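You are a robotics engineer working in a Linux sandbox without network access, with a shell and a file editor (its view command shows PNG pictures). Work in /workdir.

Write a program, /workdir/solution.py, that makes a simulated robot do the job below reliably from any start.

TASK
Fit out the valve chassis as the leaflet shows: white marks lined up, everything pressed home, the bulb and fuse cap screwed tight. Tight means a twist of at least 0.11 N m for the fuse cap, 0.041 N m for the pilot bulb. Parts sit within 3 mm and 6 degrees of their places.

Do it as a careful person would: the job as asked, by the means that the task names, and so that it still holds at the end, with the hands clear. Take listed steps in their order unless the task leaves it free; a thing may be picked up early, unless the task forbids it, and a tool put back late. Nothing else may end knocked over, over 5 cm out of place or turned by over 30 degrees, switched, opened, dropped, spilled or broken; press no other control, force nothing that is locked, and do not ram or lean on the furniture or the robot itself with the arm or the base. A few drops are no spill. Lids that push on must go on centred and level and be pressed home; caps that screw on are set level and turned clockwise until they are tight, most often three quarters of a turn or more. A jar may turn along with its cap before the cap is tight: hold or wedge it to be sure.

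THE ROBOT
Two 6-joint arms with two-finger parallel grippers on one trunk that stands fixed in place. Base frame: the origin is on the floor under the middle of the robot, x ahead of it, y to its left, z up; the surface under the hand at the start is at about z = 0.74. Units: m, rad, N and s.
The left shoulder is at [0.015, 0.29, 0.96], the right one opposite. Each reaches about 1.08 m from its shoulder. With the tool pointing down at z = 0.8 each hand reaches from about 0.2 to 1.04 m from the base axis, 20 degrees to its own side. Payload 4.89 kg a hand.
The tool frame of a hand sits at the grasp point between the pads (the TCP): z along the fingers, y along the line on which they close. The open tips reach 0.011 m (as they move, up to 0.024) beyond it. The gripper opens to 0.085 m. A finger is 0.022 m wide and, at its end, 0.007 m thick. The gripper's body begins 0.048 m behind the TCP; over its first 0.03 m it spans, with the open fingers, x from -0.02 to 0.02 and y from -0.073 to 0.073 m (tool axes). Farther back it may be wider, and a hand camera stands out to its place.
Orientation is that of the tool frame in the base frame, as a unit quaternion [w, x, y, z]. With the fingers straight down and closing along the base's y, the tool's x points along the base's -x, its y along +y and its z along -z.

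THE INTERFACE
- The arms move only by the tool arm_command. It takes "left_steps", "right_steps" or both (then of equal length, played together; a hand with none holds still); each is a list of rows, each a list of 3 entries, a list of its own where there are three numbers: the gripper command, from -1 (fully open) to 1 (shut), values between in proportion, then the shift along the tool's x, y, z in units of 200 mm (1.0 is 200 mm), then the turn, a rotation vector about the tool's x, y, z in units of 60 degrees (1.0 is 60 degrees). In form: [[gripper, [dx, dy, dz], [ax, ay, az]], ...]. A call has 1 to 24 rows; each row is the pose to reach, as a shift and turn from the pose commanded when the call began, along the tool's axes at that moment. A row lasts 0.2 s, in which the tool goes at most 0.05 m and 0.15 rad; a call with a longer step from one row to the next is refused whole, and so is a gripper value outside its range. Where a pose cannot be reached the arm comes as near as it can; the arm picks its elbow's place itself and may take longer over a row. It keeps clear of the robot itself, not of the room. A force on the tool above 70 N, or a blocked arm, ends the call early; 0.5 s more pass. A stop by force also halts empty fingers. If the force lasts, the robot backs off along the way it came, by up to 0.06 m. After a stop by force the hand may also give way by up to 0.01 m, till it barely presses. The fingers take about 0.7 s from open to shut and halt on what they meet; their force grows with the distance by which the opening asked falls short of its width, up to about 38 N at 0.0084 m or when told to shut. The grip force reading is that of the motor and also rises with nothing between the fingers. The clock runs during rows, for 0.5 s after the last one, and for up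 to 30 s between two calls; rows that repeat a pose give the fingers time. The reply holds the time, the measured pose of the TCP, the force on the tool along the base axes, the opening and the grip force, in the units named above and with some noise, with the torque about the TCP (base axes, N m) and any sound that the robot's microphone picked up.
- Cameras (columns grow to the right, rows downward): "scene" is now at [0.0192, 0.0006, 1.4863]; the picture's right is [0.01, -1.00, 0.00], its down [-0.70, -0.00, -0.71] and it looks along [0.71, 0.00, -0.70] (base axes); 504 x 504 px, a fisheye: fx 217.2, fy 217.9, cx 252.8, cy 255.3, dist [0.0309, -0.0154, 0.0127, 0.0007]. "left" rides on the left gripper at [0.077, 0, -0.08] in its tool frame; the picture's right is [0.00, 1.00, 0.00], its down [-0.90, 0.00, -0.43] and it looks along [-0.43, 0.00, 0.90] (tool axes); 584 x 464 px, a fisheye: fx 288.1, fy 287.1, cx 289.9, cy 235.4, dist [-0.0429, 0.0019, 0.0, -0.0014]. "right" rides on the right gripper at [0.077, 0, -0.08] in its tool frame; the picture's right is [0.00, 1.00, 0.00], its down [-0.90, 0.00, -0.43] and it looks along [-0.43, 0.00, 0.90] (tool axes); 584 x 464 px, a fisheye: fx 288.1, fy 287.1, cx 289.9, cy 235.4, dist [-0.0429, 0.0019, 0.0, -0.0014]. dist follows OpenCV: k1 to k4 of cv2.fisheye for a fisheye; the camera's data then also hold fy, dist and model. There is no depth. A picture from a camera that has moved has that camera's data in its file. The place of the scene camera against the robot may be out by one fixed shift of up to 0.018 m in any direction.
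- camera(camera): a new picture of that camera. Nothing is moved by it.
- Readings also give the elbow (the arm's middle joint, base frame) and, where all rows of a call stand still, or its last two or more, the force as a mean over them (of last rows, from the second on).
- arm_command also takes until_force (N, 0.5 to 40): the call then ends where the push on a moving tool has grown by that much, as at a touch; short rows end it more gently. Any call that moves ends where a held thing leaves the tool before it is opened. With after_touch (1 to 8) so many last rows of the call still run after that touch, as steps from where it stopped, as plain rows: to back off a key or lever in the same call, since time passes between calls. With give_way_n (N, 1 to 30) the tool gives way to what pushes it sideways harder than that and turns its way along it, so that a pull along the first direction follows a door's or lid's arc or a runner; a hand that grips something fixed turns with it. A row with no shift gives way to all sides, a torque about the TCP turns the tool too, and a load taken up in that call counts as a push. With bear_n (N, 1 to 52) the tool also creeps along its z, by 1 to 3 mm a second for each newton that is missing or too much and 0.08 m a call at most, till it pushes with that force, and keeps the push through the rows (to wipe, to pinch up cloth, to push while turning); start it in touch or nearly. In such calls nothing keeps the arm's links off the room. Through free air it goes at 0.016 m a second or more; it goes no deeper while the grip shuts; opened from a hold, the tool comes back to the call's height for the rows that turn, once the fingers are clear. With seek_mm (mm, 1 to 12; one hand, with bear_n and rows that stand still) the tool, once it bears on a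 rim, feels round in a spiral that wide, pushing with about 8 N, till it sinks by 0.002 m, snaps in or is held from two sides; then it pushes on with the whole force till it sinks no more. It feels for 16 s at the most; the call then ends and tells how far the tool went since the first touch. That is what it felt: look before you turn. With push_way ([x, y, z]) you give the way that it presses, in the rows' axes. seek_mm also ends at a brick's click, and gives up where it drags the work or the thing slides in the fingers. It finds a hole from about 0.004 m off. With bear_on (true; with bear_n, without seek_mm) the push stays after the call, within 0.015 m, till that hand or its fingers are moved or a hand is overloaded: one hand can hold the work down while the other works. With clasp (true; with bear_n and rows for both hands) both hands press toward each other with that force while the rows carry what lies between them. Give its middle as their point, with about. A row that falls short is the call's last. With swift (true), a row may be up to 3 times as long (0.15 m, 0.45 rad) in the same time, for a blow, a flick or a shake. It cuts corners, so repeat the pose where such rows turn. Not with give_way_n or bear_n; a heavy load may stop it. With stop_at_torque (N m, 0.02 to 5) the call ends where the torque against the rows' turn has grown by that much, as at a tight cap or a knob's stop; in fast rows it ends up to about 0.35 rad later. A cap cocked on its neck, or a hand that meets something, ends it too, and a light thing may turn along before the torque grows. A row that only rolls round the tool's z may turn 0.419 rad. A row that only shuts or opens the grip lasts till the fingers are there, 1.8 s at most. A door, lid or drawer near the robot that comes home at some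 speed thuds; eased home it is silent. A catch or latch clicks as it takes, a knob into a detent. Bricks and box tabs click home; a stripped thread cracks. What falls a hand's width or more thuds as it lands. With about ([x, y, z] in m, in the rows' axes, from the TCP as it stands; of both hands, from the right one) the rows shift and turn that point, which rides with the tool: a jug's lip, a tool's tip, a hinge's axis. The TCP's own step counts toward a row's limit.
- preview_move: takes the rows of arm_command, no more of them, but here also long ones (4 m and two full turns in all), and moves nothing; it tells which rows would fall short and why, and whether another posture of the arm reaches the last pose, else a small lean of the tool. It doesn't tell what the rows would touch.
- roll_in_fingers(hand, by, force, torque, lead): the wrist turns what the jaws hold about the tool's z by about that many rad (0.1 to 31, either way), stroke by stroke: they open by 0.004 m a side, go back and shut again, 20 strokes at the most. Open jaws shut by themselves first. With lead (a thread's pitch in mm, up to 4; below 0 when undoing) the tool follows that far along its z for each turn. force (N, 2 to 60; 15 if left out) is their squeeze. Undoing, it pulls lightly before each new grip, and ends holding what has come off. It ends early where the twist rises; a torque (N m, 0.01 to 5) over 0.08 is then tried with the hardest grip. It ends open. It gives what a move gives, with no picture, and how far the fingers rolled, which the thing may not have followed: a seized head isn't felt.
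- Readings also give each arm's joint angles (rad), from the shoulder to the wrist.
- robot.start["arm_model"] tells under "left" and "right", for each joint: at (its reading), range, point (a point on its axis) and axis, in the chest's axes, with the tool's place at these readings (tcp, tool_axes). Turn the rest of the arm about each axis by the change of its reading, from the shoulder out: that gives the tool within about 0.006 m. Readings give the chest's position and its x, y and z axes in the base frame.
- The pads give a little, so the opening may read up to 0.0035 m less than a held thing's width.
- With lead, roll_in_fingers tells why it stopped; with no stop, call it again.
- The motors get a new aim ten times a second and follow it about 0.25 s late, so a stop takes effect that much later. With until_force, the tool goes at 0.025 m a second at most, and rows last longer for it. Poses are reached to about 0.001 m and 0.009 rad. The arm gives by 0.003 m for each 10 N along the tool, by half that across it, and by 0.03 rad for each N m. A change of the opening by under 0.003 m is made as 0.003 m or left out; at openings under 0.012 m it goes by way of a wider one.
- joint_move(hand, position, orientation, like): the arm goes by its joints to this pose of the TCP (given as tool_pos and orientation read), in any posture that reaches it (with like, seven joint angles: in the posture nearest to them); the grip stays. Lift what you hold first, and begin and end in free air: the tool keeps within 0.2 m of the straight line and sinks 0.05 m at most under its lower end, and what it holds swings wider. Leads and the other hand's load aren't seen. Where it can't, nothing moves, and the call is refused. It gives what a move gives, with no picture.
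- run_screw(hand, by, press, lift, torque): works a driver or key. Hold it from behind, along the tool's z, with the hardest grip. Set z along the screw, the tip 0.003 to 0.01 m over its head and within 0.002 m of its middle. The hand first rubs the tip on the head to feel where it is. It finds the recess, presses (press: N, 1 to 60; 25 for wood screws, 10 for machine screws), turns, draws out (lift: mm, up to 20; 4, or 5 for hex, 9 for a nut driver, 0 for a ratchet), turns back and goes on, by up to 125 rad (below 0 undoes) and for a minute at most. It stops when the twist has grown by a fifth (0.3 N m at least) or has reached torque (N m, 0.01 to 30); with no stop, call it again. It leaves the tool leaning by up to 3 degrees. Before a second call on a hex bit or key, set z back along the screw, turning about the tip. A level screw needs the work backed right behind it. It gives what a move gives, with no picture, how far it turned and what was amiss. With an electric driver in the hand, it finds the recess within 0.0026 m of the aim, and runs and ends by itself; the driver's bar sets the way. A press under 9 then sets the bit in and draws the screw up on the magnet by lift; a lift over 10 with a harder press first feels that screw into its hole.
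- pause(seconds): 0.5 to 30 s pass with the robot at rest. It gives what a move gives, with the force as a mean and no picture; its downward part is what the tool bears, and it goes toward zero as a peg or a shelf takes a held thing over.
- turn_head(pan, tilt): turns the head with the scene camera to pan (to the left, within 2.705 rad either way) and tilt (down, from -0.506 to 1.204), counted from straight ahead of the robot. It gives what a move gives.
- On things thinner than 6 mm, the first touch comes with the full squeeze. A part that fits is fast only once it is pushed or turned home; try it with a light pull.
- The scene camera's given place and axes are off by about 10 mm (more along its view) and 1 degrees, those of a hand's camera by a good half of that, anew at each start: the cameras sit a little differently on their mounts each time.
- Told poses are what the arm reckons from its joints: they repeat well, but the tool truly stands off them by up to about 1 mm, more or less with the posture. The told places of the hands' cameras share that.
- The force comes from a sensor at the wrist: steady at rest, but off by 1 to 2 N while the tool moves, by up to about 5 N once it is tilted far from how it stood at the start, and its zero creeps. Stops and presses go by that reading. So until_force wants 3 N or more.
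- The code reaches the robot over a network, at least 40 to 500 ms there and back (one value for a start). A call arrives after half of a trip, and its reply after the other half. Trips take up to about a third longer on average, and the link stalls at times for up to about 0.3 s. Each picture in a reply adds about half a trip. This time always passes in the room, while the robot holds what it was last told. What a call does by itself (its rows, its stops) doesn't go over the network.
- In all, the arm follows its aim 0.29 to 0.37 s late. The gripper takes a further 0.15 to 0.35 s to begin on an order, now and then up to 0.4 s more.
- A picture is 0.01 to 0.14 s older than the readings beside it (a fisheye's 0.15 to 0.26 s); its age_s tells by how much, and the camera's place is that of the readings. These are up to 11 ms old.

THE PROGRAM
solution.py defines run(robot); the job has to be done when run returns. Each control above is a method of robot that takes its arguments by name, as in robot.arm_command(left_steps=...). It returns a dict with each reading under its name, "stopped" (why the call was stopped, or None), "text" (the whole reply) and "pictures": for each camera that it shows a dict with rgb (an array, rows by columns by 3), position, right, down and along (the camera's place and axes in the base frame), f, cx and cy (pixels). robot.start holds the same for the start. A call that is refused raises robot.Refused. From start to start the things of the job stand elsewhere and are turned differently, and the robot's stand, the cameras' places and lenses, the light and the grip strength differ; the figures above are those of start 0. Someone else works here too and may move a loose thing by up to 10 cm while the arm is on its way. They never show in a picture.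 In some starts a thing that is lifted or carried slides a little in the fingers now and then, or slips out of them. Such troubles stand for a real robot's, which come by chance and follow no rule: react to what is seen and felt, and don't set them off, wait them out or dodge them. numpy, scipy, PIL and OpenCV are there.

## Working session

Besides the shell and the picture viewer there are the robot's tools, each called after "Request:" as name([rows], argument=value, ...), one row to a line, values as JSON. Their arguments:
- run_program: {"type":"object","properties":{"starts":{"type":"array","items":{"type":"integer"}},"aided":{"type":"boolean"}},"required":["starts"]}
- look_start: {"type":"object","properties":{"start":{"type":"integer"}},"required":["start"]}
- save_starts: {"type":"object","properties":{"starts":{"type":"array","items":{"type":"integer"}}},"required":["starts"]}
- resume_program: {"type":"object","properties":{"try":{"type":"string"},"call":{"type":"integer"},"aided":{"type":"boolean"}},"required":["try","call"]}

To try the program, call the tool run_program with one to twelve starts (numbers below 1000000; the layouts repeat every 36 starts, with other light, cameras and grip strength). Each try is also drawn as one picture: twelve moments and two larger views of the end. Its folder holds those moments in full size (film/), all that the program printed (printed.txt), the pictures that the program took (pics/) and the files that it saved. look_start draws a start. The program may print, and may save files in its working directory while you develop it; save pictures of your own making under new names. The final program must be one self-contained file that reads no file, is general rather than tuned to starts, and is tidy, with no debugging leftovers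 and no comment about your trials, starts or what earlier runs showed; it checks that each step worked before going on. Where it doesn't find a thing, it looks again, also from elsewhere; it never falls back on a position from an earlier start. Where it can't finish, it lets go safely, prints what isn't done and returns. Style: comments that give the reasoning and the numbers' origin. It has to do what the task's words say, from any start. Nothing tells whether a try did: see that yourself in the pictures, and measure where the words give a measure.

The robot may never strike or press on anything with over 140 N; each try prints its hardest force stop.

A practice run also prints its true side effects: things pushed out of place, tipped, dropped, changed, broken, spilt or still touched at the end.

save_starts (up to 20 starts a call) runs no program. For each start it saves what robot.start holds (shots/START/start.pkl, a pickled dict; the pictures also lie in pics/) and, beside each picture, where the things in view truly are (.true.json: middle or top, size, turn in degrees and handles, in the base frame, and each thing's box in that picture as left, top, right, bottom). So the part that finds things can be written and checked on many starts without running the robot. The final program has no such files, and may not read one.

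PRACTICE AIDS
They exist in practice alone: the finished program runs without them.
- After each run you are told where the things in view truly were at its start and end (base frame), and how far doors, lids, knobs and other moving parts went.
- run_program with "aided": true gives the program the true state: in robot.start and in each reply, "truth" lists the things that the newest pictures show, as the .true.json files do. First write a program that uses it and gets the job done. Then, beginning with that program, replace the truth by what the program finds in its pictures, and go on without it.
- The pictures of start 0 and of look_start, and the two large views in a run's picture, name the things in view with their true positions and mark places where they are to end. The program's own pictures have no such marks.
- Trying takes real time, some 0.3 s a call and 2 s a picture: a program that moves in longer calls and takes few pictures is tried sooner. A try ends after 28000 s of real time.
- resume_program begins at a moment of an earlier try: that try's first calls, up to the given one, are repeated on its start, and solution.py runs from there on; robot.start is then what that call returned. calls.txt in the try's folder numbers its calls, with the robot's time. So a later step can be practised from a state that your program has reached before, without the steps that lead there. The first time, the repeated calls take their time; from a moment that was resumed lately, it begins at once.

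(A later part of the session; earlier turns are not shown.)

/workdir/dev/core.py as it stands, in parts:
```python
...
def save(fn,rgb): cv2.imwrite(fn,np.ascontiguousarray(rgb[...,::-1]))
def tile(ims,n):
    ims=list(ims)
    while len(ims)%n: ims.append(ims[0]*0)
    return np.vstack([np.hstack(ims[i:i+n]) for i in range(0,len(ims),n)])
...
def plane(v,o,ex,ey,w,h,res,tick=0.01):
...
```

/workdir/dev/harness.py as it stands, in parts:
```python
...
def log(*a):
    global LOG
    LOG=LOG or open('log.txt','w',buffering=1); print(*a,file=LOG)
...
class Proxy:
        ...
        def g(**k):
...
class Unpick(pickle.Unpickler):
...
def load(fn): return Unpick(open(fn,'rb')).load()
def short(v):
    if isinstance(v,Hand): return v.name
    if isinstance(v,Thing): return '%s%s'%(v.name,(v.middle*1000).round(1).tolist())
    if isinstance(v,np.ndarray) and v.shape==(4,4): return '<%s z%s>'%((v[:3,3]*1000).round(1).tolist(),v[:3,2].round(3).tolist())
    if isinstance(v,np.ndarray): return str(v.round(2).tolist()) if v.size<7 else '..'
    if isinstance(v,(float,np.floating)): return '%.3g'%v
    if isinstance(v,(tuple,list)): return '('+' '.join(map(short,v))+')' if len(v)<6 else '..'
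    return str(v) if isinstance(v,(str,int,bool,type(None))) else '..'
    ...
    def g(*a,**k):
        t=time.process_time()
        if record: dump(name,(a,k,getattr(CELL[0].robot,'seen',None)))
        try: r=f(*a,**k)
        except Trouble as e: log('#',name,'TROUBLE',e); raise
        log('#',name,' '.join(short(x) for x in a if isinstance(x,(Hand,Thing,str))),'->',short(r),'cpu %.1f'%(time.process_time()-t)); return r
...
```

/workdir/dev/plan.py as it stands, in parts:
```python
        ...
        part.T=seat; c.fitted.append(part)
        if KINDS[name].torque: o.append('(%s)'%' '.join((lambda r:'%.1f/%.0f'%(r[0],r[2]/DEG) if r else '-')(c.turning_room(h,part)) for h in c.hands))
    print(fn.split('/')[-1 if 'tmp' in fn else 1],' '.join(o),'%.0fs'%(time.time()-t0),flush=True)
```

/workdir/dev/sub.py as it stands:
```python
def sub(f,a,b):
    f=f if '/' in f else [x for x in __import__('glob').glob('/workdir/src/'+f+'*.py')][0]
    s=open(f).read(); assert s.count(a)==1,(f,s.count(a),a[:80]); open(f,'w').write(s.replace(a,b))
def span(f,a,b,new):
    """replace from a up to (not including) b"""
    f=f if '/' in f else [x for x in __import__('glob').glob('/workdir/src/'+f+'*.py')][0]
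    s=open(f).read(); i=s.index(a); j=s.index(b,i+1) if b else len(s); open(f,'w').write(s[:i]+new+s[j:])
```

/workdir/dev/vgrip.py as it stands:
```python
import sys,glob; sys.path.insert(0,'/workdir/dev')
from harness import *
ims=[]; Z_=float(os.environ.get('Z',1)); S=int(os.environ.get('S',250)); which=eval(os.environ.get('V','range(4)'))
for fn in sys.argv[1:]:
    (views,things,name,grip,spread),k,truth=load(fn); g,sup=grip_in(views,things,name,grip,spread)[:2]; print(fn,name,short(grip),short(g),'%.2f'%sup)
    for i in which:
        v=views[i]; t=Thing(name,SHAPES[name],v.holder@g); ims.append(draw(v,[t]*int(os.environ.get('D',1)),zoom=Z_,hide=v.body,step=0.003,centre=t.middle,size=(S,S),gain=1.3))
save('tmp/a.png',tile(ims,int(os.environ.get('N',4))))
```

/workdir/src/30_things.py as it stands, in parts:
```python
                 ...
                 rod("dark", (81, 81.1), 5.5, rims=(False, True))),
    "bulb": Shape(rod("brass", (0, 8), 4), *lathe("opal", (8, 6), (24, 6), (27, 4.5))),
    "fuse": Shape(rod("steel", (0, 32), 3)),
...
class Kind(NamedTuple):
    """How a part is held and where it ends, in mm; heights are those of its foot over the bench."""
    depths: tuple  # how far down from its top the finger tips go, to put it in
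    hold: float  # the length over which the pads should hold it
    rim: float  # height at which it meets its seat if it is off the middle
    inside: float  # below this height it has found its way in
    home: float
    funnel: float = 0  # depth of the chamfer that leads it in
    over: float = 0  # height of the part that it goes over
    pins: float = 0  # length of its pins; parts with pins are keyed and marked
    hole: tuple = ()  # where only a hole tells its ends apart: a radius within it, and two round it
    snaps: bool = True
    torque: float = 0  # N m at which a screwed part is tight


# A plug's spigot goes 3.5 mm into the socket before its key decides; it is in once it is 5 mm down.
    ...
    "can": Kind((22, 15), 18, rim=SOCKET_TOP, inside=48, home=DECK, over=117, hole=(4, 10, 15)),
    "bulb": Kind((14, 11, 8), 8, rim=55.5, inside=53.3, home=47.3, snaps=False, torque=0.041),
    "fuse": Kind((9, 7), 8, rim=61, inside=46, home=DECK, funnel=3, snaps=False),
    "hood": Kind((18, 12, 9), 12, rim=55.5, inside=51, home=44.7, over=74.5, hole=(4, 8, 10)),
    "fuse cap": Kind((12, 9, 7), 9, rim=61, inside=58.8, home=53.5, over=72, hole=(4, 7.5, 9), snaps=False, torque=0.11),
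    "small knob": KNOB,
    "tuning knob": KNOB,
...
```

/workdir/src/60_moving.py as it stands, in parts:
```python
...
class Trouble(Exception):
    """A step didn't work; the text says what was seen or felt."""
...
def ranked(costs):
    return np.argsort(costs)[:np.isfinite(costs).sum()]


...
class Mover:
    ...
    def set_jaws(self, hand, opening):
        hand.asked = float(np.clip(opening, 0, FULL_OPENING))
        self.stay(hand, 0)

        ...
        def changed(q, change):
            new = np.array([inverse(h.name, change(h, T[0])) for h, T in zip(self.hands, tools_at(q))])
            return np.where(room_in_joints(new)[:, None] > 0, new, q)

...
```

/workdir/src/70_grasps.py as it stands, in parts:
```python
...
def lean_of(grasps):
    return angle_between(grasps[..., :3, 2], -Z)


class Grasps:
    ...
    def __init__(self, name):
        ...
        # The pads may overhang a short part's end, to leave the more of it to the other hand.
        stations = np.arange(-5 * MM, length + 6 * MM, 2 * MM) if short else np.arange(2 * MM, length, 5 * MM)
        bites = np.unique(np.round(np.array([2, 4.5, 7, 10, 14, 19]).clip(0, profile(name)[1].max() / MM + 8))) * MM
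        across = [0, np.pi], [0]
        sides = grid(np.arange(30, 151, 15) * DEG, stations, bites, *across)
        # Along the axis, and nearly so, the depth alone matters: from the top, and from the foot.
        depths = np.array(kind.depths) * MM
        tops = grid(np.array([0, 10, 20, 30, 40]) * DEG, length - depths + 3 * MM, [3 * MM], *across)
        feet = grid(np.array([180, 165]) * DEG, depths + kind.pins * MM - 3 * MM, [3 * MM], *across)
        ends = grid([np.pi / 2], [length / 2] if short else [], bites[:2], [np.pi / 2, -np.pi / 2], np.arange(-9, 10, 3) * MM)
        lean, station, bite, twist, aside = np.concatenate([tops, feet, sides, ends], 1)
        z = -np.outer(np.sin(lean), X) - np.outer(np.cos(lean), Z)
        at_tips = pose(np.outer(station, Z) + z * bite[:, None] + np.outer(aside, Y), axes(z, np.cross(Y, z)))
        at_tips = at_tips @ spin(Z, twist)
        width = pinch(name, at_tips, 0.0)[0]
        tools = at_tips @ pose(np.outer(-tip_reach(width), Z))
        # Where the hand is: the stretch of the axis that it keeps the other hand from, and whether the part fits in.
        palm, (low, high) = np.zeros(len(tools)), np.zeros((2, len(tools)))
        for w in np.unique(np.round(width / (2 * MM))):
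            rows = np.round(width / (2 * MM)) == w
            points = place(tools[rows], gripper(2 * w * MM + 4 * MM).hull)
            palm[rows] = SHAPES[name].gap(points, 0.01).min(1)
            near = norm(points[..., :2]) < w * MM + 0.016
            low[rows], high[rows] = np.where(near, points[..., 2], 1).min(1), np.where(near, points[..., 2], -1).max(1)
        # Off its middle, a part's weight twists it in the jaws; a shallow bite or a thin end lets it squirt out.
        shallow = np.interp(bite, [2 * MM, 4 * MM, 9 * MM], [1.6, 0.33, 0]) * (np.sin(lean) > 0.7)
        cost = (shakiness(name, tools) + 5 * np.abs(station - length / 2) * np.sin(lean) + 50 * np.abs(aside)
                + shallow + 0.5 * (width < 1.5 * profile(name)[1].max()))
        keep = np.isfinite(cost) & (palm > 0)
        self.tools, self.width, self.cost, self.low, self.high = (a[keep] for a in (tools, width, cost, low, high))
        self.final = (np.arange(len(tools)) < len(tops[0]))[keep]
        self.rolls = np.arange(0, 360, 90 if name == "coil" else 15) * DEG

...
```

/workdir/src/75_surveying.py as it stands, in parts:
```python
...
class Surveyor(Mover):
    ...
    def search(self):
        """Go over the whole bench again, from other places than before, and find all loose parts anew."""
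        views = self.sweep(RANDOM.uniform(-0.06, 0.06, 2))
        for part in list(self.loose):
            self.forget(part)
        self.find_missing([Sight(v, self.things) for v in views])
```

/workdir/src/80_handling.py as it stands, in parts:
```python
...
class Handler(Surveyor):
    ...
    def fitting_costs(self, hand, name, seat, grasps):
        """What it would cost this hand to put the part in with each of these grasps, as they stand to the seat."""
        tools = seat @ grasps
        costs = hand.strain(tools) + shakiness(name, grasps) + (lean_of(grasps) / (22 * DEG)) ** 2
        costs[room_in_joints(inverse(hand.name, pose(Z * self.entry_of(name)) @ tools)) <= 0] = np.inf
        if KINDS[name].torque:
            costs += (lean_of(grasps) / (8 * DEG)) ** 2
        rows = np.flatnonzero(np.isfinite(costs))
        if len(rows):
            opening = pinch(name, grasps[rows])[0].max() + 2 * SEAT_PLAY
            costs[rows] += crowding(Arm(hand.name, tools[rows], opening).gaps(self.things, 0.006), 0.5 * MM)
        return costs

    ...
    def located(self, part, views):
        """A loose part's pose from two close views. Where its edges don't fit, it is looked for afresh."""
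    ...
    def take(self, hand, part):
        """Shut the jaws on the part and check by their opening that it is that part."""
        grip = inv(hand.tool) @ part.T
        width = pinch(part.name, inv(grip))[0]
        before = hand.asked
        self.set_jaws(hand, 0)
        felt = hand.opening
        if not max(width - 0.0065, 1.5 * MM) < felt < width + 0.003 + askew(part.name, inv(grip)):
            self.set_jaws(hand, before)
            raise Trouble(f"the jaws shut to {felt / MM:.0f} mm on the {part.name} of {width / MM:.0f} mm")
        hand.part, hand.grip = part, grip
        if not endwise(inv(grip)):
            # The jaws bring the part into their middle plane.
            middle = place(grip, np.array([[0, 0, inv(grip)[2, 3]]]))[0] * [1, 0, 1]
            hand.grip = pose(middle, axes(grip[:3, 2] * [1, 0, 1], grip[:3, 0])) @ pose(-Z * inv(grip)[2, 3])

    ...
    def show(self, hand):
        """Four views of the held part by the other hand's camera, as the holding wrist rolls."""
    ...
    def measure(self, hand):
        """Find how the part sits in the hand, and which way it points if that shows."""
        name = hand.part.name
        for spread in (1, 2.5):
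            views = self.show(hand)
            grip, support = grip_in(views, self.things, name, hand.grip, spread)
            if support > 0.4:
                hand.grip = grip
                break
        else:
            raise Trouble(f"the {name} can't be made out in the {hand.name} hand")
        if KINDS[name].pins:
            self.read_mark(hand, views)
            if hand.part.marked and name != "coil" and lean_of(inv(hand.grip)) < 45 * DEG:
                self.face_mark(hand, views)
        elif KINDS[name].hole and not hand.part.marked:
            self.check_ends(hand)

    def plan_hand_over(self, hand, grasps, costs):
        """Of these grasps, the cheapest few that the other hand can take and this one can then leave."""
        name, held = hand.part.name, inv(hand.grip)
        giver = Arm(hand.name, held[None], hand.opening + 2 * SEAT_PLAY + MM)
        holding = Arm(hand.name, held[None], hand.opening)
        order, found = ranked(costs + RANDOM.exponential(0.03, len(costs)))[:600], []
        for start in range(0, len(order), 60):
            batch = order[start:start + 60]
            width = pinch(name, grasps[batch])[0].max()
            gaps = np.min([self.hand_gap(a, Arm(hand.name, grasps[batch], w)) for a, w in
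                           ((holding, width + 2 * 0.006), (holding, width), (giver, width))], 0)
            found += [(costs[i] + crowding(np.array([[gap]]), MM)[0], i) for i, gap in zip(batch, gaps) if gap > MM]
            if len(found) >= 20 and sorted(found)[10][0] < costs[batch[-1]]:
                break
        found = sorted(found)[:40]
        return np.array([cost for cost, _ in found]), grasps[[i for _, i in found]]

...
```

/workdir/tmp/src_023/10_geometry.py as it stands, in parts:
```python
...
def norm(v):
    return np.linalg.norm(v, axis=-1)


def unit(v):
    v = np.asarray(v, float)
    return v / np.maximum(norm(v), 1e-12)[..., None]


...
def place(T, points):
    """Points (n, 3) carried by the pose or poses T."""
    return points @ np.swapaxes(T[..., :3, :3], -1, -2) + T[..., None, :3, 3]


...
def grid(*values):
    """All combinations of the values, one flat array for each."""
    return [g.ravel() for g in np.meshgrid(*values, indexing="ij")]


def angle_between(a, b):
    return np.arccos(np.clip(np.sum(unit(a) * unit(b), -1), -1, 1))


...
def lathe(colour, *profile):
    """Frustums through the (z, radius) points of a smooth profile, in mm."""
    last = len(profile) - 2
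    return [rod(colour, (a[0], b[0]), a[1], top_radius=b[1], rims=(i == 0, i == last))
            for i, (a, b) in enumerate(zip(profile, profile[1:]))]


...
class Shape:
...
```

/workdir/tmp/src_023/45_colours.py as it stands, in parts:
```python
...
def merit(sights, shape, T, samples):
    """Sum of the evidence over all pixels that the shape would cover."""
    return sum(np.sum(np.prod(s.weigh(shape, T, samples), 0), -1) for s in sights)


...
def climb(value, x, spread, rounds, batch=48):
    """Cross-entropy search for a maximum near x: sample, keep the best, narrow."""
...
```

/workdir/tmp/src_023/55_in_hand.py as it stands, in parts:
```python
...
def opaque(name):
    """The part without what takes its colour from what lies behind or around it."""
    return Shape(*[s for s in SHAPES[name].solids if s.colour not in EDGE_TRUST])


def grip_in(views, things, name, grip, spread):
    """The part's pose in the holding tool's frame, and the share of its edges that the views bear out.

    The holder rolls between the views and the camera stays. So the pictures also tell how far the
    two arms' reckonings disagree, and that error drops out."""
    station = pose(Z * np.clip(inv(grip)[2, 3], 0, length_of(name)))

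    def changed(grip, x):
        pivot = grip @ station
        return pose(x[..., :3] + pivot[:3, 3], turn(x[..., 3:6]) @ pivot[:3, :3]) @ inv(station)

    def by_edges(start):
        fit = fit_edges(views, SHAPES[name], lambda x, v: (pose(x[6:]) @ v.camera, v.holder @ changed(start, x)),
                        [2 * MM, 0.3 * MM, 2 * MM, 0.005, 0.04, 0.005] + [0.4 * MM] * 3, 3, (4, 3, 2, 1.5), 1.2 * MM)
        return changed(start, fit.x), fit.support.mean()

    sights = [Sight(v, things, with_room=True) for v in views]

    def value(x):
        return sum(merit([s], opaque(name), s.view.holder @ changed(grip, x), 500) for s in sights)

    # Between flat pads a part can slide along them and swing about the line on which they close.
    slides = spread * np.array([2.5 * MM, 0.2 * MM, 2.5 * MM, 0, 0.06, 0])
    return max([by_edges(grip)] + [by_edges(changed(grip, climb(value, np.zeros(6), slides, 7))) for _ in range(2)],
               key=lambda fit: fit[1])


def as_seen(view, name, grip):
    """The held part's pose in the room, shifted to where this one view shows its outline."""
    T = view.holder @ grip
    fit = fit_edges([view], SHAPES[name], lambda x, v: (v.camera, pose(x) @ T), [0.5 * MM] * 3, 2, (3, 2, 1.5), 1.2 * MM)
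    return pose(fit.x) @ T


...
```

```bash
cd /workdir; for r in runs/02[1-4]*; do grep -A12 "FIT rectifier" $r/log.txt | grep "plan_pick" | tail -1 | cut -c1-140 | sed 's/.*-> //' | tr '\n' ' '; grep "grip_in rectifier" $r/log.txt | head -1 | sed 's/.*-> //'; done; sleep 420; cat tmp/planA.txt
```

```text
(1.34 left <[-13.3, 0.0, 37.0] z[1.0, -0.0, -0.0]> 0.052) cpu 0.1 (<[-31.8, 0.0, 11.4] z[0.998, -0.001, 0.058]> 0.626) cpu 0.7
(2.4 left <[-14.7, -3.9, 61.1] z[0.933, 0.25, -0.259]> 0.057) cpu 0.1 (<[-55.8, 0.4, 31.9] z[0.966, -0.001, -0.259]> 0.59) cpu 0.6
(1.89 right <[-12.8, 0.0, 52.0] z[1.0, -0.0, -0.0]> 0.057) cpu 0.8 (<[-52.0, 0.2, 12.4] z[1.0, -0.004, 0.028]> 0.666) cpu 0.7
(1.35 left <[-13.3, 0.0, 37.0] z[1.0, -0.0, -0.0]> 0.052) cpu 0.2 (<[37.6, -0.5, 12.1] z[-1.0, 0.002, 0.031]> 0.588) cpu 0.6
(1.33 left <[-13.3, 0.0, 37.0] z[1.0, -0.0, -0.0]> 0.052) cpu 0.2 (<[-36.9, 0.4, 13.2] z[1.0, -0.005, 0.03]> 0.583) cpu 0.7
(1.32 right <[-13.3, 0.0, 37.0] z[1.0, -0.0, -0.0]> 0.052) cpu 0.4 (<[37.0, 0.3, 12.1] z[-1.0, -0.001, 0.029]> 0.573) cpu 0.7
(1.39 left <[-13.3, 0.0, 37.0] z[1.0, -0.0, -0.0]> 0.052) cpu 0.2 (<[-36.6, -0.1, 12.7] z[1.0, -0.002, 0.017]> 0.558) cpu 0.7
(2.54 left <[-15.8, 4.2, 37.0] z[0.966, -0.259, -0.0]> 0.052) cpu 0.2 (<[37.1, -0.3, 16.0] z[-1.0, 0.004, 0.026]> 0.498) cpu 0.7
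(1.35 left <[-13.3, 0.0, 37.0] z[1.0, -0.0, -0.0]> 0.052) cpu 0.2 (<[37.0, -0.5, 13.0] z[-1.0, 0.007, 0.02]> 0.636) cpu 0.7
(1.36 left <[-13.3, 0.0, 37.0] z[1.0, -0.0, -0.0]> 0.052) cpu 0.2 (<[37.5, -0.2, 10.4] z[-0.998, 0.002, 0.065]> 0.557) cpu 0.7
(1.53 left <[-13.3, 0.0, 37.0] z[1.0, -0.0, -0.0]> 0.052) cpu 0.2 (<[30.8, -0.2, 13.0] z[-1.0, -0.0, 0.023]> 0.508) cpu 0.7
(1.33 left <[-13.3, 0.0, 37.0] z[1.0, -0.0, -0.0]> 0.052) cpu 0.2 (<[37.0, -0.0, 12.8] z[-1.0, 0.001, 0.021]> 0.511) cpu 0.7
(2.27 left <[-18.0, -4.8, 42.0] z[0.933, 0.25, -0.259]> 0.052) cpu 0.2 (<[-35.5, 0.5, 28.4] z[0.967, -0.003, -0.253]> 0.543) cpu 0.7
(1.53 left <[-13.3, 0.0, 37.0] z[1.0, -0.0, -0.0]> 0.052) cpu 0.2 (<[-29.4, 0.1, 25.4] z[0.987, -0.001, -0.161]> 0.257) cpu 0.7
(1.35 left <[-13.3, 0.0, 37.0] z[1.0, -0.0, -0.0]> 0.052) cpu 0.4 (<[-37.1, 0.2, 12.9] z[1.0, -0.001, 0.027]> 0.557) cpu 0.7
(1.64 right <[-12.8, 0.0, 57.0] z[1.0, -0.0, -0.0]> 0.057) cpu 0.5 (<[-57.4, -0.2, 13.9] z[1.0, 0.002, 0.002]> 0.49) cpu 0.7
0000.pkl L1.6 L2.1 L1.3 R2.7 R1.7 L1.7 L1.7 L1.3 L2.3 R1.2 R1.5 L1.5 R5.4 (1.8/0 1.8/0) R0.6 R1.8 R2.2 (1.7/0 1.7/0) R0.2 R0.2 R0.2 37s
0001.pkl L1.7 L1.3 L1.4 R3.3 L1.7 L1.7 L2.0 
  SHIFT coil[987.7, 67.7, 756.3] l 1.9 tool[0.1, 0.37, -0.92] -> coil[798.9, 378.5, 756.1] z0.00
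  L1.2 
  SHIFT coil[968.9, 251.7, 756.1] l 0.6 tool[0.11, -0.07, -0.99] -> coil[896.1, 369.6, 756.1] z0.00
  L1.1 R1.2 R2.2 R2.6 R5.1 (1.8/0 1.8/0) R0.6 R1.6 R0.2 (1.7/0 1.7/0) L0.2 R0.8 R0.2 22s
0002.pkl L2.7 L1.3 L1.3 L1.3 R1.7 L1.7 L1.8 L1.3 L1.7 R1.2 R1.3 R1.5 R2.7 (1.8/0 1.8/0) R0.7 R1.7 R0.2 (1.7/0 1.7/0) R0.2 R0.2 R0.2 23s
0003.pkl L1.5 L1.2 L1.2 L1.3 L1.8 L1.7 L1.7 L1.2 L1.3 R1.2 R1.2 R1.2 R3.3 (1.8/0 1.8/0) L0.7 R1.6 R2.0 (1.7/0 1.7/2) R0.4 R1.7 L0.2 24s
0004.pkl L1.8 L2.9 L1.2 L1.3 L1.7 L1.7 R1.9 L1.2 L1.2 R1.2 R1.3 R1.3 R2.5 (1.8/0 1.8/0) R0.6 R1.9 L0.2 (1.7/0 1.7/0) R0.2 R0.2 R0.1 29s
0005.pkl L1.7 L1.3 L1.3 L1.3 L1.7 L2.6 NONE:['small valve[719.0, 222.1, 754.5]'] L1.3 L1.3 R1.2 R1.2 L1.4 R2.7 (1.8/0 1.8/0) L0.7 R1.9 R0.2 (1.7/0 1.7/0) R0.2 R0.2 R0.2 37s
0006.pkl L1.5 L1.3 L1.8 L3.0 L1.8 L2.0 L2.4 L1.3 L2.8 R1.3 R1.3 R1.6 
  SHIFT bulb[762.2, -223.7, 746.0] r 1.1 tool[0.0, -0.0, -1.0] -> bulb[832.1, -505.9, 746.0] z0.00
  R2.5 (1.8/0 1.8/0) R0.5 R1.6 R0.1 (1.6/0 1.7/0) R0.1 R3.5 R0.1 29s
0007.pkl R1.8 L1.3 L1.3 L1.3 L1.7 L1.7 L1.9 L1.3 L1.3 R1.2 R1.3 R2.3 R2.9 (1.7/0 1.8/0) R0.6 R1.2 R0.2 (1.7/0 1.7/0) R0.2 R0.3 R0.2 24s
0008.pkl L1.5 L1.2 L1.2 L1.3 L1.7 L1.7 L1.6 L1.2 L1.4 R1.3 R1.5 R1.2 R2.5 (1.8/0 1.8/0) R0.6 R1.6 R0.9 (1.7/0 1.7/0) R0.2 R0.2 R0.1 27s
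0009.pkl L1.5 L2.3 L1.7 
  SHIFT coil[821.9, 73.0, 776.1] l 0.2 tool[0.62, -0.17, -0.77] -> coil[716.0, 333.9, 761.1] z0.34
  R6.4 L1.7 L1.7 L1.8 L1.2 L1.4 R1.3 R1.6 L1.7 R2.8 (1.8/0 1.8/0) R0.6 R1.7 R0.2 (1.7/0 1.7/0) R0.2 R0.2 R0.2 30s
0010.pkl L1.5 L4.9 L1.3 
  SHIFT small valve[839.6, 257.7, 753.6] l 1.3 tool[-0.26, -0.0, -0.97] -> small valve[864.4, 475.1, 754.5] z0.00
  L2.1 L1.6 R1.7 L1.7 L1.2 L1.3 R1.2 R1.2 R1.4 R2.4 (1.8/0 1.8/0) R0.6 R1.7 R1.0 (1.7/0 1.7/0) R0.2 R2.6 R0.2 32s
0011.pkl L1.5 L0.2 L1.2 L1.3 R1.7 L1.7 L1.7 L1.2 L1.3 R1.2 R1.2 L1.2 
  SHIFT bulb[651.1, -173.3, 746.1] r 2.8 tool[0.0, -0.13, -0.99] -> bulb[735.2, -462.9, 746.0] z0.00
  R2.7 (1.8/0 1.8/0) R0.6 R2.6 R0.1 (1.7/0 1.7/0) R0.1 R3.4 R0.1 24s
0012.pkl L1.5 L1.2 L1.2 L1.2 L1.7 L1.7 L1.7 L1.3 L1.3 R1.2 R1.2 R1.3 R2.6 (1.8/0 1.7/0) R0.6 R1.6 R0.2 (1.7/0 1.7/0) R0.2 R0.3 R0.2 22s
0013.pkl L1.5 L1.7 L1.2 L1.2 L1.7 L1.8 
  SHIFT coil[609.4, 217.5, 763.9] l 0.1 tool[0.35, 0.35, -0.87] -> coil[868.6, 378.2, 756.1] z0.00
  L1.7 L1.2 L3.4 R1.2 R1.4 R2.8 R2.6 (1.7/0 1.8/0) R2.1 R1.7 R0.2 (1.7/0 1.7/0) R0.2 R0.2 R0.2 26s
0014.pkl L1.4 L1.8 L1.2 L1.3 L2.0 L1.7 L1.7 L1.3 L1.8 L1.8 R1.2 R1.3 
  SHIFT bulb[882.5, -299.1, 746.5] r 1.5 tool[-0.0, 0.0, -1.0] -> bulb[887.7, -530.6, 746.0] z0.00
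  R2.6 (1.8/0 1.8/0) R0.8 R2.1 R1.9 (1.7/3 1.6/7) R0.1 R4.2 R0.1 23s
0015.pkl L1.5 L1.2 L1.3 R2.1 L1.7 L1.7 L1.7 L1.3 L1.4 R1.2 R1.2 R1.6 R2.6 (1.8/0 1.8/0) R0.6 R1.2 R0.2 (1.7/0 1.7/0) R0.2 R0.2 R0.2 24s
0016.pkl L1.5 L1.3 L1.2 L1.2 R1.7 L1.7 L2.5 L1.3 L1.3 R1.2 R1.2 R1.2 R3.3 (1.8/0 1.8/0) L0.7 R1.6 R0.2 (1.7/0 1.7/0) R0.2 R0.2 R0.2 27s
0017.pkl L2.1 R2.2 L1.2 L1.3 R1.7 L1.7 L1.7 L1.3 L1.3 R1.2 R1.3 L1.2 R2.5 (1.8/0 1.8/0) L0.7 R2.7 R1.9 (1.7/0 1.7/0) R0.2 R0.6 R0.2 28s
0018.pkl L2.8 R2.0 L1.5 R2.6 R1.8 L1.8 L2.0 L2.1 L1.3 R1.2 R1.3 R3.0 R2.9 (1.8/0 1.8/0) R1.0 R1.6 R2.0 (1.7/0 1.8/3) R0.2 R0.2 R0.2 30s
0019.pkl L1.9 L1.2 L1.7 L2.5 L1.7 L1.7 L2.3 L0.9 L5.0 R1.2 R1.3 R3.0 R3.0 (1.8/0 1.8/0) R0.7 R1.6 R2.3 (1.7/0 1.7/0) R0.2 R0.2 R0.2 29s
```

```bash
cd /workdir; export OMP_NUM_THREADS=1 OPENBLAS_NUM_THREADS=1; grep -n -B12 -A3 "pick_up TROUBLE the jaws shut" runs/024_start2/log.txt | cut -c1-210; for r in runs/02[234]*; do grep -A25 "FIT bulb" $r/log.txt | grep "plan_pick" | tail -1 | cut -c1-140 | sed 's/.*-> //;s/cpu.*//' | tr '\n' ' '; grep "grip_in bulb" $r/log.txt | head -2 | sed 's/.*-> //;s/cpu.*//' | tr '\n' ' '; echo $r; done | grep '<'
```

```text
1146-824 t1479.1 5   l p[909.3, 409.6, 830.7] F[-0.8, -0.3, 1.5] M[0.06, -0.06, 0.0] w21.2 g0 r p[479.7, -500.0, 1020.2] F[-0.5, -0.6, -0.3] M[0.09, -0.06, 0.0] w85.3 g0
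1147-825 camera left
1148-# refresh  -> None cpu 0.1
1149-# plan_pick bulb[904.0, 455.2, 746.0] -> (2.57 left <[-20.5, 0.0, 5.0] z[1.0, -0.0, -0.0]> 0.03) cpu 0.1
1150-826 t1482.6 12   l p[898.4, 449.2, 836.1] F[-0.2, 0.3, -0.5] M[-0.03, -0.04, 0.0] w30.2 g0 r p[479.9, -499.7, 1019.3] F[0.0, -0.7, -0.4] M[0.09, 0.01, 0.01] w85.3 g0
1151-827 camera left
1152-# refresh  -> None cpu 0.1
1153-# located bulb[903.1, 454.7, 746.0] -> <[894.5, 445.9, 746.1] z[0.703, 0.711, 0.0]> cpu 0.2
1154-828 t1484.1 1   l p[898.7, 449.5, 805.4] F[-0.9, 0.0, 0.6] M[0.01, -0.12, 0.0] w30.2 g0
1155-829 t1486.5 4 {'until_force': 6}  l p[899.0, 449.7, 765.5] F[-0.3, -0.1, 0.8] M[0.01, -0.04, 0.01] w30.2 g0
1156-830 t1487.8 1   l p[899.0, 449.7, 765.6] F[-0.4, 0.3, 1.0] M[-0.04, -0.06, 0.01] w0.0 g27
1157-831 t1489.3 1   l p[898.9, 450.0, 766.8] F[-0.4, 0.2, 0.9] M[-0.02, -0.06, 0.01] w29.9 g0
1158:# pick_up TROUBLE the jaws shut to 0 mm on the bulb of 12 mm
1159-!! bulb: the jaws shut to 0 mm on the bulb of 12 mm
1160-832 t1490.9 4   l p[898.7, 449.1, 835.7] F[0.0, 0.1, -0.2] M[-0.01, 0.01, 0.0] w29.9 g0
1161-833 t1492.4 4   l p[879.4, 408.5, 914.6] F[-0.6, 0.1, 0.6] M[-0.03, -0.09, 0.0] w29.9 g0 r p[479.4, -500.1, 1019.3] F[-0.3, -0.6, -0.1] M[0.08, -0.03, 0.01] w85.3 g0
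(2.29 left <[-22.3, 2.9, -5.0] z[0.991, -0.131, -0.0]> 0.018)  (<[-4.9, 0.0, 25.2] z[-0.992, 0.0, -0.129]> 0.628)  (<[-2.8, -0.1, 23.0] z[-1.0, -0.001, -0.03]> 0.686)  runs/023_start11
(2.19 right <[-22.5, 0.0, -5.0] z[1.0, -0.0, -0.0]> 0.026)  (<[3.1, -0.3, 22.2] z[1.0, -0.002, -0.015]> 0.702)  (<[0.2, -0.2, 38.3] z[-0.018, 0.002, -1.0]> 0.503)  runs/023_start13
(1.22 right <[-21.9, 9.0, 13.5] z[1.0, -0.0, -0.0]> 0.045)  (<[3.3, -0.3, 22.0] z[0.999, -0.0, 0.048]> 0.709)  (<[0.2, -0.1, 37.4] z[-0.029, 0.002, -1.0]> 0.553)  runs/023_start14
(2.95 right <[-21.7, 0.0, 0.8] z[0.966, -0.0, -0.259]> 0.027)  (<[2.8, 0.0, 21.0] z[0.982, -0.0, -0.187]> 0.789)  (<[-0.4, -0.1, 40.8] z[0.007, 0.0, -1.0]> 0.501)  runs/023_start18
(3.72 right <[-21.7, 0.0, 30.8] z[0.966, -0.0, -0.259]> 0.03)  (<[-24.3, 0.3, 28.0] z[0.975, -0.001, -0.224]> 0.64)  (<[-2.7, -0.3, 15.5] z[-0.959, -0.001, 0.283]> 0.923)  runs/023_start3
(2.43 right <[-22.5, 0.0, -5.0] z[1.0, -0.0, -0.0]> 0.026)  (<[2.6, -0.0, 22.2] z[0.997, -0.001, 0.082]> 0.705)  (<[0.4, -0.1, 38.2] z[-0.021, 0.001, -1.0]> 0.526)  runs/023_start9
(3.59 right <[-20.5, 0.0, 23.0] z[1.0, -0.0, -0.0]> 0.03)  (<[22.9, -0.0, 19.7] z[-1.0, 0.0, -0.011]> 0.634)  (<[2.6, 0.1, 15.5] z[0.968, 0.001, 0.252]> 0.737)  runs/024_start1
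(2.54 right <[-20.5, 0.0, 5.0] z[1.0, -0.0, -0.0]> 0.03)  (<[-6.6, -0.1, 20.3] z[1.0, -0.0, 0.004]> 0.759)  (<[-0.1, 0.1, 42.4] z[0.005, -0.0, -1.0]> 0.56)  runs/024_start10
(2.47 left <[-20.5, 0.0, 5.0] z[1.0, -0.0, -0.0]> 0.03)  (<[-7.0, -0.1, 21.1] z[1.0, 0.0, -0.008]> 0.742)  (<[-7.1, 0.1, 20.6] z[1.0, 0.001, 0.005]> 0.747)  runs/024_start2
(4.33 right <[-20.5, 0.0, 29.0] z[1.0, -0.0, -0.0]> 0.017)  runs/024_start6
(2.62 right <[-20.5, 0.0, 5.0] z[1.0, -0.0, -0.0]> 0.03)  (<[-6.6, -0.3, 20.6] z[1.0, -0.001, -0.019]> 0.766)  (<[-1.6, 0.1, 41.7] z[0.013, 0.0, -1.0]> 0.615)  runs/024_start7
```

```bash
cd /workdir; export OMP_NUM_THREADS=1 OPENBLAS_NUM_THREADS=1; f=$(ls runs/024_start2/rec/*grip_in* | awk -F/ '$4>"0774"' | head -1); g=$(ls runs/024_start7/rec/*grip_in* | while read x; do n=$(basename $x | cut -c1-4); b=$(grep "FIT bulb" runs/024_start7/log.txt | awk '{print $NF}'); [ $((10#$n)) -gt $b ] && echo $x; done | head -2); Z=3 S=260 V="[0,1,2,3]" python3 dev/vgrip.py $f $g
```

```text
runs/024_start2/rec/0790_grip_in.pkl bulb <[-4.7, 0.0, 20.6] z[1.0, 0.0, -0.002]> <[-7.0, 0.0, 21.2] z[1.0, -0.0, -0.008]> 0.74
runs/024_start7/rec/0825_grip_in.pkl bulb <[-4.8, 0.0, 20.3] z[1.0, 0.0, 0.0]> <[-6.5, -0.2, 20.6] z[1.0, -0.001, -0.02]> 0.77
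runs/024_start7/rec/0839_grip_in.pkl bulb <[-0.5, 0.0, 43.5] z[-0.004, 0.0, -1.0]> <[-1.7, 0.1, 41.5] z[0.019, 0.001, -1.0]> 0.62
```

View /workdir/tmp/a.png

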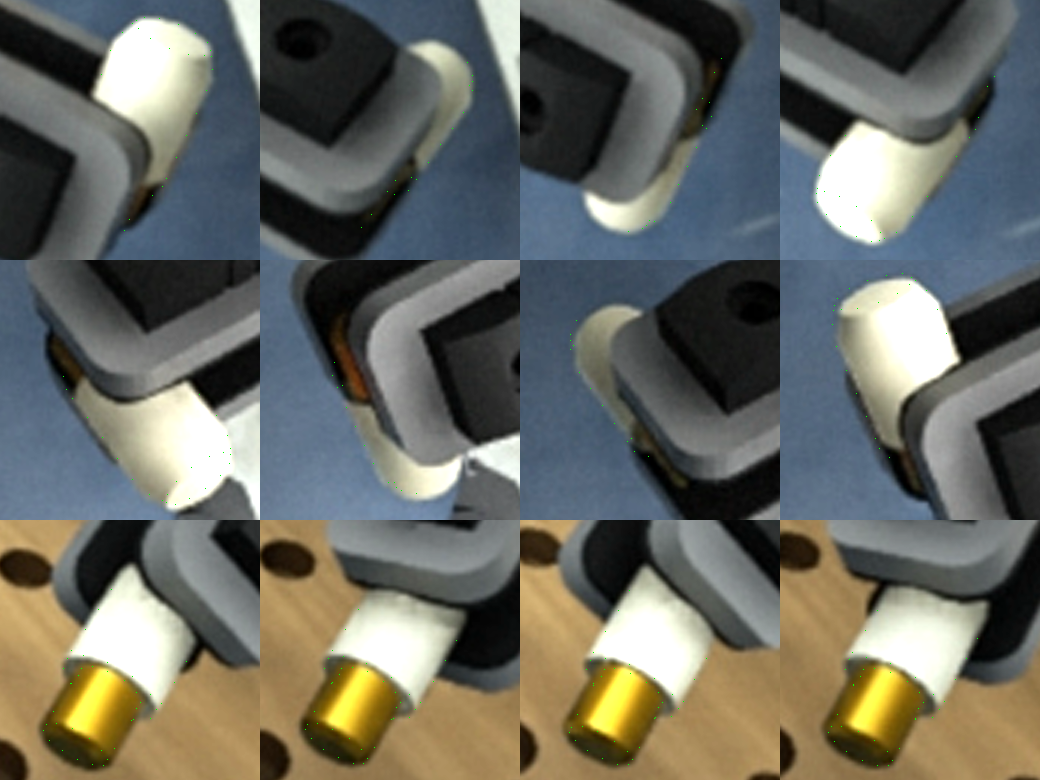

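```bash
cd /workdir; export OMP_NUM_THREADS=1 OPENBLAS_NUM_THREADS=1; cat > tmp/dbg.py <<'E'
import sys,glob; sys.path.insert(0,'/workdir/dev')
from harness import *
(c,part,views),k,seen=load('runs/024_start6/rec/0792_located.pkl'); print([t for t in seen if 'bulb' in t['name']])
ims=[]
def flat(v,T):
    e=(inv(T)@v.camera)[:3,3]; side=unit(np.cross(Z,e)); print('view angle',np.degrees(angle_between(e-Z*.02,Z)).round(),norm(e).round(3))
    im=plane(v,place(T,Z[None]*0.015)[0],T[:3,:3]@side,-T[:3,2],200,400,0.0001,0.005)
    for z,r in ((0,4),(8,4),(8,6),(24,6),(27,4.5)):
        for s in(-1,1): cv2.circle(im,(int(100+s*r*10),int(200-(z-15)*10)),2,(255,0,0),-1)
    return im
for f in ('runs/024_start2/rec/0790_grip_in.pkl','runs/024_start7/rec/0825_grip_in.pkl'):
    (views,things,name,grip,spread),k,truth=load(f)
    for i in (0,3): ims.append(flat(views[i],views[i].holder@grip))
(c,part,views),k,seen=load('runs/024_start6/rec/0792_located.pkl'); T=c.located(part,views)
for v in views: ims.append(flat(v,T))
save('tmp/a.png',tile(ims,6))
E
python3 tmp/dbg.py
```

```text
[{'name': 'pilot bulb', 'centre': [0.763, -0.224, 0.746], 'size': [0.012, 0.012, 0.027], 'yaw': 0.0, 'tilt': 90, 'foot_top_z': [0.74, 0.752]}]
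view angle 68.0 0.11
view angle 68.0 0.109
view angle 69.0 0.107
view angle 69.0 0.107
view angle 92.0 0.16
view angle 62.0 0.205
```

View /workdir/tmp/a.png

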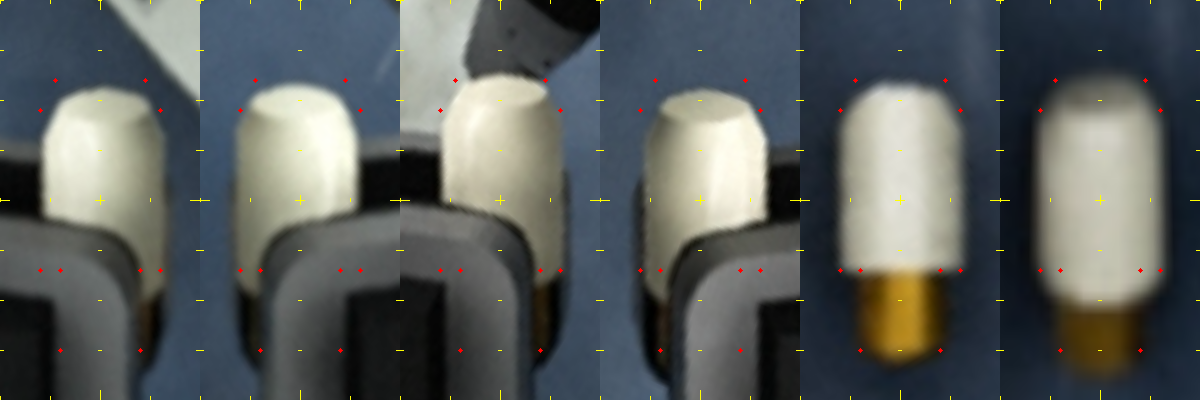

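```bash
cd /workdir; export OMP_NUM_THREADS=1 OPENBLAS_NUM_THREADS=1; cp -r src tmp/src_024; python3 - <<'E'
import sys; sys.path.insert(0,'dev')
from sub import *
sub('30','''Shape(rod("brass", (0, 8), 4), *lathe("opal", (8, 6), (24, 6), (27, 4.5)))''','''Shape(rod("brass", (0, 9), 4), *lathe("opal", (9, 6), (23.5, 6), (27, 4.3)))''')
sub('30','''    torque: float = 0  # N m at which a screwed part is tight
''','''    torque: float = 0  # N m at which a screwed part is tight
    lean: float = 22  # degrees; a grasp that leans so far from its axis is as bad as one more hand-over
''')
sub('30','''home=47.3, snaps=False, torque=0.041),''','''home=47.3, snaps=False, torque=0.041, lean=45),''')
sub('30','''    "fuse cap": Kind((12, 9, 7), 9, rim=61, inside=58.8, home=53.5, over=72, hole=(4, 7.5, 9), snaps=False, torque=0.11),''',
'''    "fuse cap": Kind((12, 9, 7), 9, rim=61, inside=58.8, home=53.5, over=72, hole=(4, 7.5, 9), snaps=False,
                     torque=0.11, lean=7.5),''')
sub('80','''(lean_of(grasps) / (22 * DEG)) ** 2''','''(lean_of(grasps) / (KINDS[name].lean * DEG)) ** 2''')
sub('80','''        if KINDS[name].torque:
            costs += (lean_of(grasps) / (8 * DEG)) ** 2
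''','')
sub('70','''        feet = grid(''','''        if name == "bulb":
            # Two hands can hardly share its glass. The pads' corner, 4.8 mm past its axis and 18 mm from its foot,
            # takes it from the bench at a slant with which it can go straight to its holder.
            lean, twist, aside = grid(np.array([35, 45, 55]) * DEG, *across)
            bite = (4.8 * MM - PAD_HALF_WIDTH * np.cos(lean)) / np.sin(lean)
            station = 18 * MM + bite * np.cos(lean) - PAD_HALF_WIDTH * np.sin(lean)
            tops = np.hstack([tops, [lean, station, bite, twist, aside]])
        feet = grid(''')
sub('70','''        ends = grid([np.pi / 2], [length / 2] if short else [], bites[:2], [np.pi / 2, -np.pi / 2], np.arange(-9, 10, 3) * MM)''',
'''        ends = grid([np.pi / 2], [length / 2] if short else [], bites[:2], [np.pi / 2, -np.pi / 2],
                    np.arange(-9, 10, 3) * MM)''')
sub('70','''        shallow = np.interp(bite, [2 * MM, 4 * MM, 9 * MM], [1.6, 0.33, 0]) * (np.sin(lean) > 0.7)
''','''        final = np.arange(len(tools)) < len(tops[0])
        shallow = np.interp(bite, [2 * MM, 4 * MM, 9 * MM], [1.6, 0.33, 0]) * (np.sin(lean) > 0.7) * ~final
''')
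sub('70','''        self.tools, self.width, self.cost, self.low, self.high = (a[keep] for a in (tools, width, cost, low, high))
        self.final = (np.arange(len(tools)) < len(tops[0]))[keep]
''','''        self.tools, self.width, self.cost, self.low, self.high = (a[keep] for a in (tools, width, cost, low, high))
        self.final = final[keep]  # the grasps with which it can be put in
''')
# exhaustive hand-over search
sub('80','''ranked(costs + RANDOM.exponential(0.03, len(costs)))[:600], []''','''ranked(costs + RANDOM.exponential(0.03, len(costs))), []''')
sub('80','''            if len(found) >= 20 and sorted(found)[10][0] < costs[batch[-1]]:
                break''','''            if len(found) >= 20 and sorted(found)[10][0] < costs[batch[-1]] or found and start > 600:
                break''')
# gentle closing
sub('80','''        before = hand.asked
        self.set_jaws(hand, 0)
''','''        before = hand.asked
        # At full speed the first pad to touch would flick a light part away. (Under 12 mm the jaws take no steps.)
        for opening in width + np.array([3.5, 0]) * MM:
            if 0.012 <= opening + 0.1 * MM < hand.asked - 3 * MM:
                self.set_jaws(hand, max(opening, 0.0122))
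        self.set_jaws(hand, 0)
''')
span('55','''    # Between flat pads a part can slide''','''

def as_seen''','''    # Between flat pads a part can slide along them and swing about the line on which they close:
    # mostly a little, but far once it has slid to their edge.
    little, far = np.array([[2.5, 0.2, 2.5, 0, 60, 0], [10, 0.2, 10, 0, 500, 0]]) / 1000
    fits = [by_edges(changed(grip, x)) for x in (np.zeros(6), climb(value, np.zeros(6), little, 7),
                                                 climb(value, np.zeros(6), little, 7))]
    if max(support for _, support in fits) < 0.5:
        fits += [by_edges(changed(grip, climb(value, np.zeros(6), far, 12, 72))) for _ in range(3)]
    return max(fits, key=lambda fit: fit[1] * merit_at(fit[0]))
''')
sub('55','''    def value(x):
        return sum(merit([s], opaque(name), s.view.holder @ changed(grip, x), 500) for s in sights)
''','''    def merit_at(grips):
        return sum(merit([s], opaque(name), s.view.holder @ grips, 500) for s in sights)

    def value(x):
        return merit_at(changed(grip, x))
''')
sub('55',"def grip_in(views, things, name, grip, spread):","def grip_in(views, things, name, grip):")
sub('80','''        for spread in (1, 2.5):
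            views = self.show(hand)
            grip, support = grip_in(views, self.things, name, hand.grip, spread)
            if support > 0.4:
                hand.grip = grip
                break
        else:
            raise Trouble(f"the {name} can't be made out in the {hand.name} hand")
''','''        views = self.show(hand)
        grip, support = grip_in(views, self.things, name, hand.grip)
        if support < 0.4:
            raise Trouble(f"the {name} can't be made out in the {hand.name} hand")
        hand.grip = grip
''')
sub('/workdir/dev/vgrip.py',"(views,things,name,grip,spread),k,truth=load(fn); g,sup=grip_in(views,things,name,grip,spread)[:2]","(views,things,name,grip,*_),k,truth=load(fn); g,sup=grip_in(views,things,name,grip)[:2]")
E
cat > dev/rgrip.py <<'E'
"""rgrip.py RUN...: re-run grip_in on recorded views; print those that differ from the log or are weak"""
import sys,glob,re; sys.path.insert(0,'/workdir/dev')
from harness import *
for run in sys.argv[1:]:
    logged=[l for l in open('runs/%s/log.txt'%run) if l.startswith('# grip_in')]; t0=time.time(); n=0
    for f,l in zip(sorted(glob.glob('runs/%s/rec/*grip_in*'%run)),logged):
        (views,things,name,grip,*_),k,truth=load(f); g,s=grip_in(views,things,name,grip); n+=1
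        m=re.search(r'<(\[.*?\]) z(\[.*?\])> ([\d.]+)',l); p,z,s0=eval(m[1]),eval(m[2]),float(m[3])
        d=norm(g[:3,3]/MM-p); a=angle_between(g[:3,2],np.array(z))/DEG
        if d>0.8 or a>1 or s<0.45: print(f[5:],name,'d%.1f a%.1f'%(d,a),'%.2f->%.2f'%(s0,s),short(grip),short(g),flush=True)
    print(run,n,'%.1fs each'%((time.time()-t0)/n))
E
python3 dev/rgrip.py 024_start5 024_start6 > tmp/r1.txt 2>&1 & python3 dev/rgrip.py 024_start7 024_start1; wait; cat tmp/r1.txt
```

```text
024_start7/rec/0180_grip_in.pkl output valve d0.7 a1.8 0.63->0.49 <[-47.5, 0.0, 12.9] z[1.0, 0.0, -0.001]> <[-44.5, -0.2, 15.7] z[1.0, 0.003, -0.028]>
024_start7/rec/0570_grip_in.pkl coil d0.0 a0.1 0.44->0.43 <[-36.5, 0.0, 13.5] z[1.0, 0.0, -0.003]> <[-36.4, 0.0, 13.5] z[1.0, -0.001, -0.0]>
024_start7/rec/0898_grip_in.pkl fuse d6.4 a0.2 0.82->0.78 <[-0.2, 0.0, 49.9] z[0.001, 0.0, -1.0]> <[-0.2, 0.2, 43.1] z[-0.001, -0.0, -1.0]>
024_start7/rec/0946_grip_in.pkl hood d0.0 a0.1 0.39->0.40 <[0.5, 0.0, 46.1] z[-0.002, 0.0, -1.0]> <[0.6, -0.1, 45.3] z[-0.009, 0.002, -1.0]>
024_start7 35 0.7s each
024_start1/rec/0067_grip_in.pkl rectifier d0.7 a1.9 0.51->0.52 <[37.0, 0.0, 14.0] z[-1.0, 0.0, -0.003]> <[30.9, 0.2, 12.4] z[-0.998, 0.001, 0.056]>
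024_start1/rec/0112_grip_in.pkl rectifier d0.2 a0.3 0.41->0.41 <[10.4, 0.0, 81.2] z[-0.168, 0.0, -0.986]> <[9.0, 1.8, 80.4] z[-0.174, -0.016, -0.985]>
024_start1/rec/0306_grip_in.pkl output valve d1.2 a3.8 0.46->0.40 <[45.0, 0.0, 1.9] z[-0.966, 0.0, 0.257]> <[41.5, -0.1, 7.3] z[-0.986, -0.0, 0.166]>
024_start1/rec/0916_grip_in.pkl bulb d0.9 a0.9 0.58->0.56 <[-0.4, 0.0, 40.7] z[0.006, 0.0, -1.0]> <[0.5, -0.0, 38.7] z[-0.038, 0.0, -0.999]>
024_start1/rec/0974_grip_in.pkl fuse d6.2 a0.5 0.79->0.78 <[0.3, 0.0, 49.1] z[-0.003, 0.0, -1.0]> <[0.5, -0.0, 42.7] z[-0.009, 0.0, -1.0]>
024_start1 38 0.8s each
024_start5/rec/0067_grip_in.pkl rectifier d10.8 a33.1 0.26->0.26 <[-37.5, 0.0, 13.1] z[1.0, 0.0, 0.001]> <[-20.4, 0.3, 31.4] z[0.739, -0.001, -0.674]>
024_start5/rec/0075_grip_in.pkl rectifier d9.6 a33.4 0.26->0.28 <[-37.5, 0.0, 13.1] z[1.0, 0.0, 0.001]> <[-20.8, 0.0, 31.5] z[0.768, -0.002, -0.64]>
024_start5/rec/0083_grip_in.pkl rectifier d10.9 a33.4 0.25->0.47 <[-37.5, 0.0, 13.1] z[1.0, 0.0, 0.001]> <[-22.3, 0.2, 14.7] z[0.885, -0.002, 0.465]>
024_start5/rec/0091_grip_in.pkl rectifier d1.6 a7.1 0.31->0.34 <[-37.5, 0.0, 13.1] z[1.0, 0.0, 0.001]> <[-23.9, 0.1, 20.4] z[0.977, 0.0, 0.214]>
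024_start5/rec/0099_grip_in.pkl rectifier d7.5 a23.1 0.25->0.56 <[-37.5, 0.0, 13.1] z[1.0, 0.0, 0.001]> <[-22.6, -0.2, 17.6] z[0.952, -0.0, 0.307]>
024_start5/rec/0107_grip_in.pkl rectifier d2.9 a7.6 0.33->0.55 <[-37.5, 0.0, 13.1] z[1.0, 0.0, 0.001]> <[-23.1, 0.1, 17.6] z[0.955, 0.001, 0.298]>
024_start5/rec/0115_grip_in.pkl rectifier d7.9 a22.6 0.26->0.59 <[-37.5, 0.0, 13.1] z[1.0, 0.0, 0.001]> <[-23.0, 0.1, 17.6] z[0.957, -0.003, 0.291]>
024_start5/rec/0123_grip_in.pkl rectifier d1.3 a4.0 0.45->0.51 <[-37.5, 0.0, 13.1] z[1.0, 0.0, 0.001]> <[-23.1, 0.3, 18.5] z[0.961, 0.002, 0.276]>
024_start5 20 1.1s each
024_start6/rec/0567_grip_in.pkl coil d1.5 a1.5 0.44->0.42 <[22.3, 0.0, -8.9] z[-0.706, 0.0, 0.708]> <[24.1, 0.1, -9.6] z[-0.724, 0.001, 0.689]>
024_start6 27 0.7s each
```

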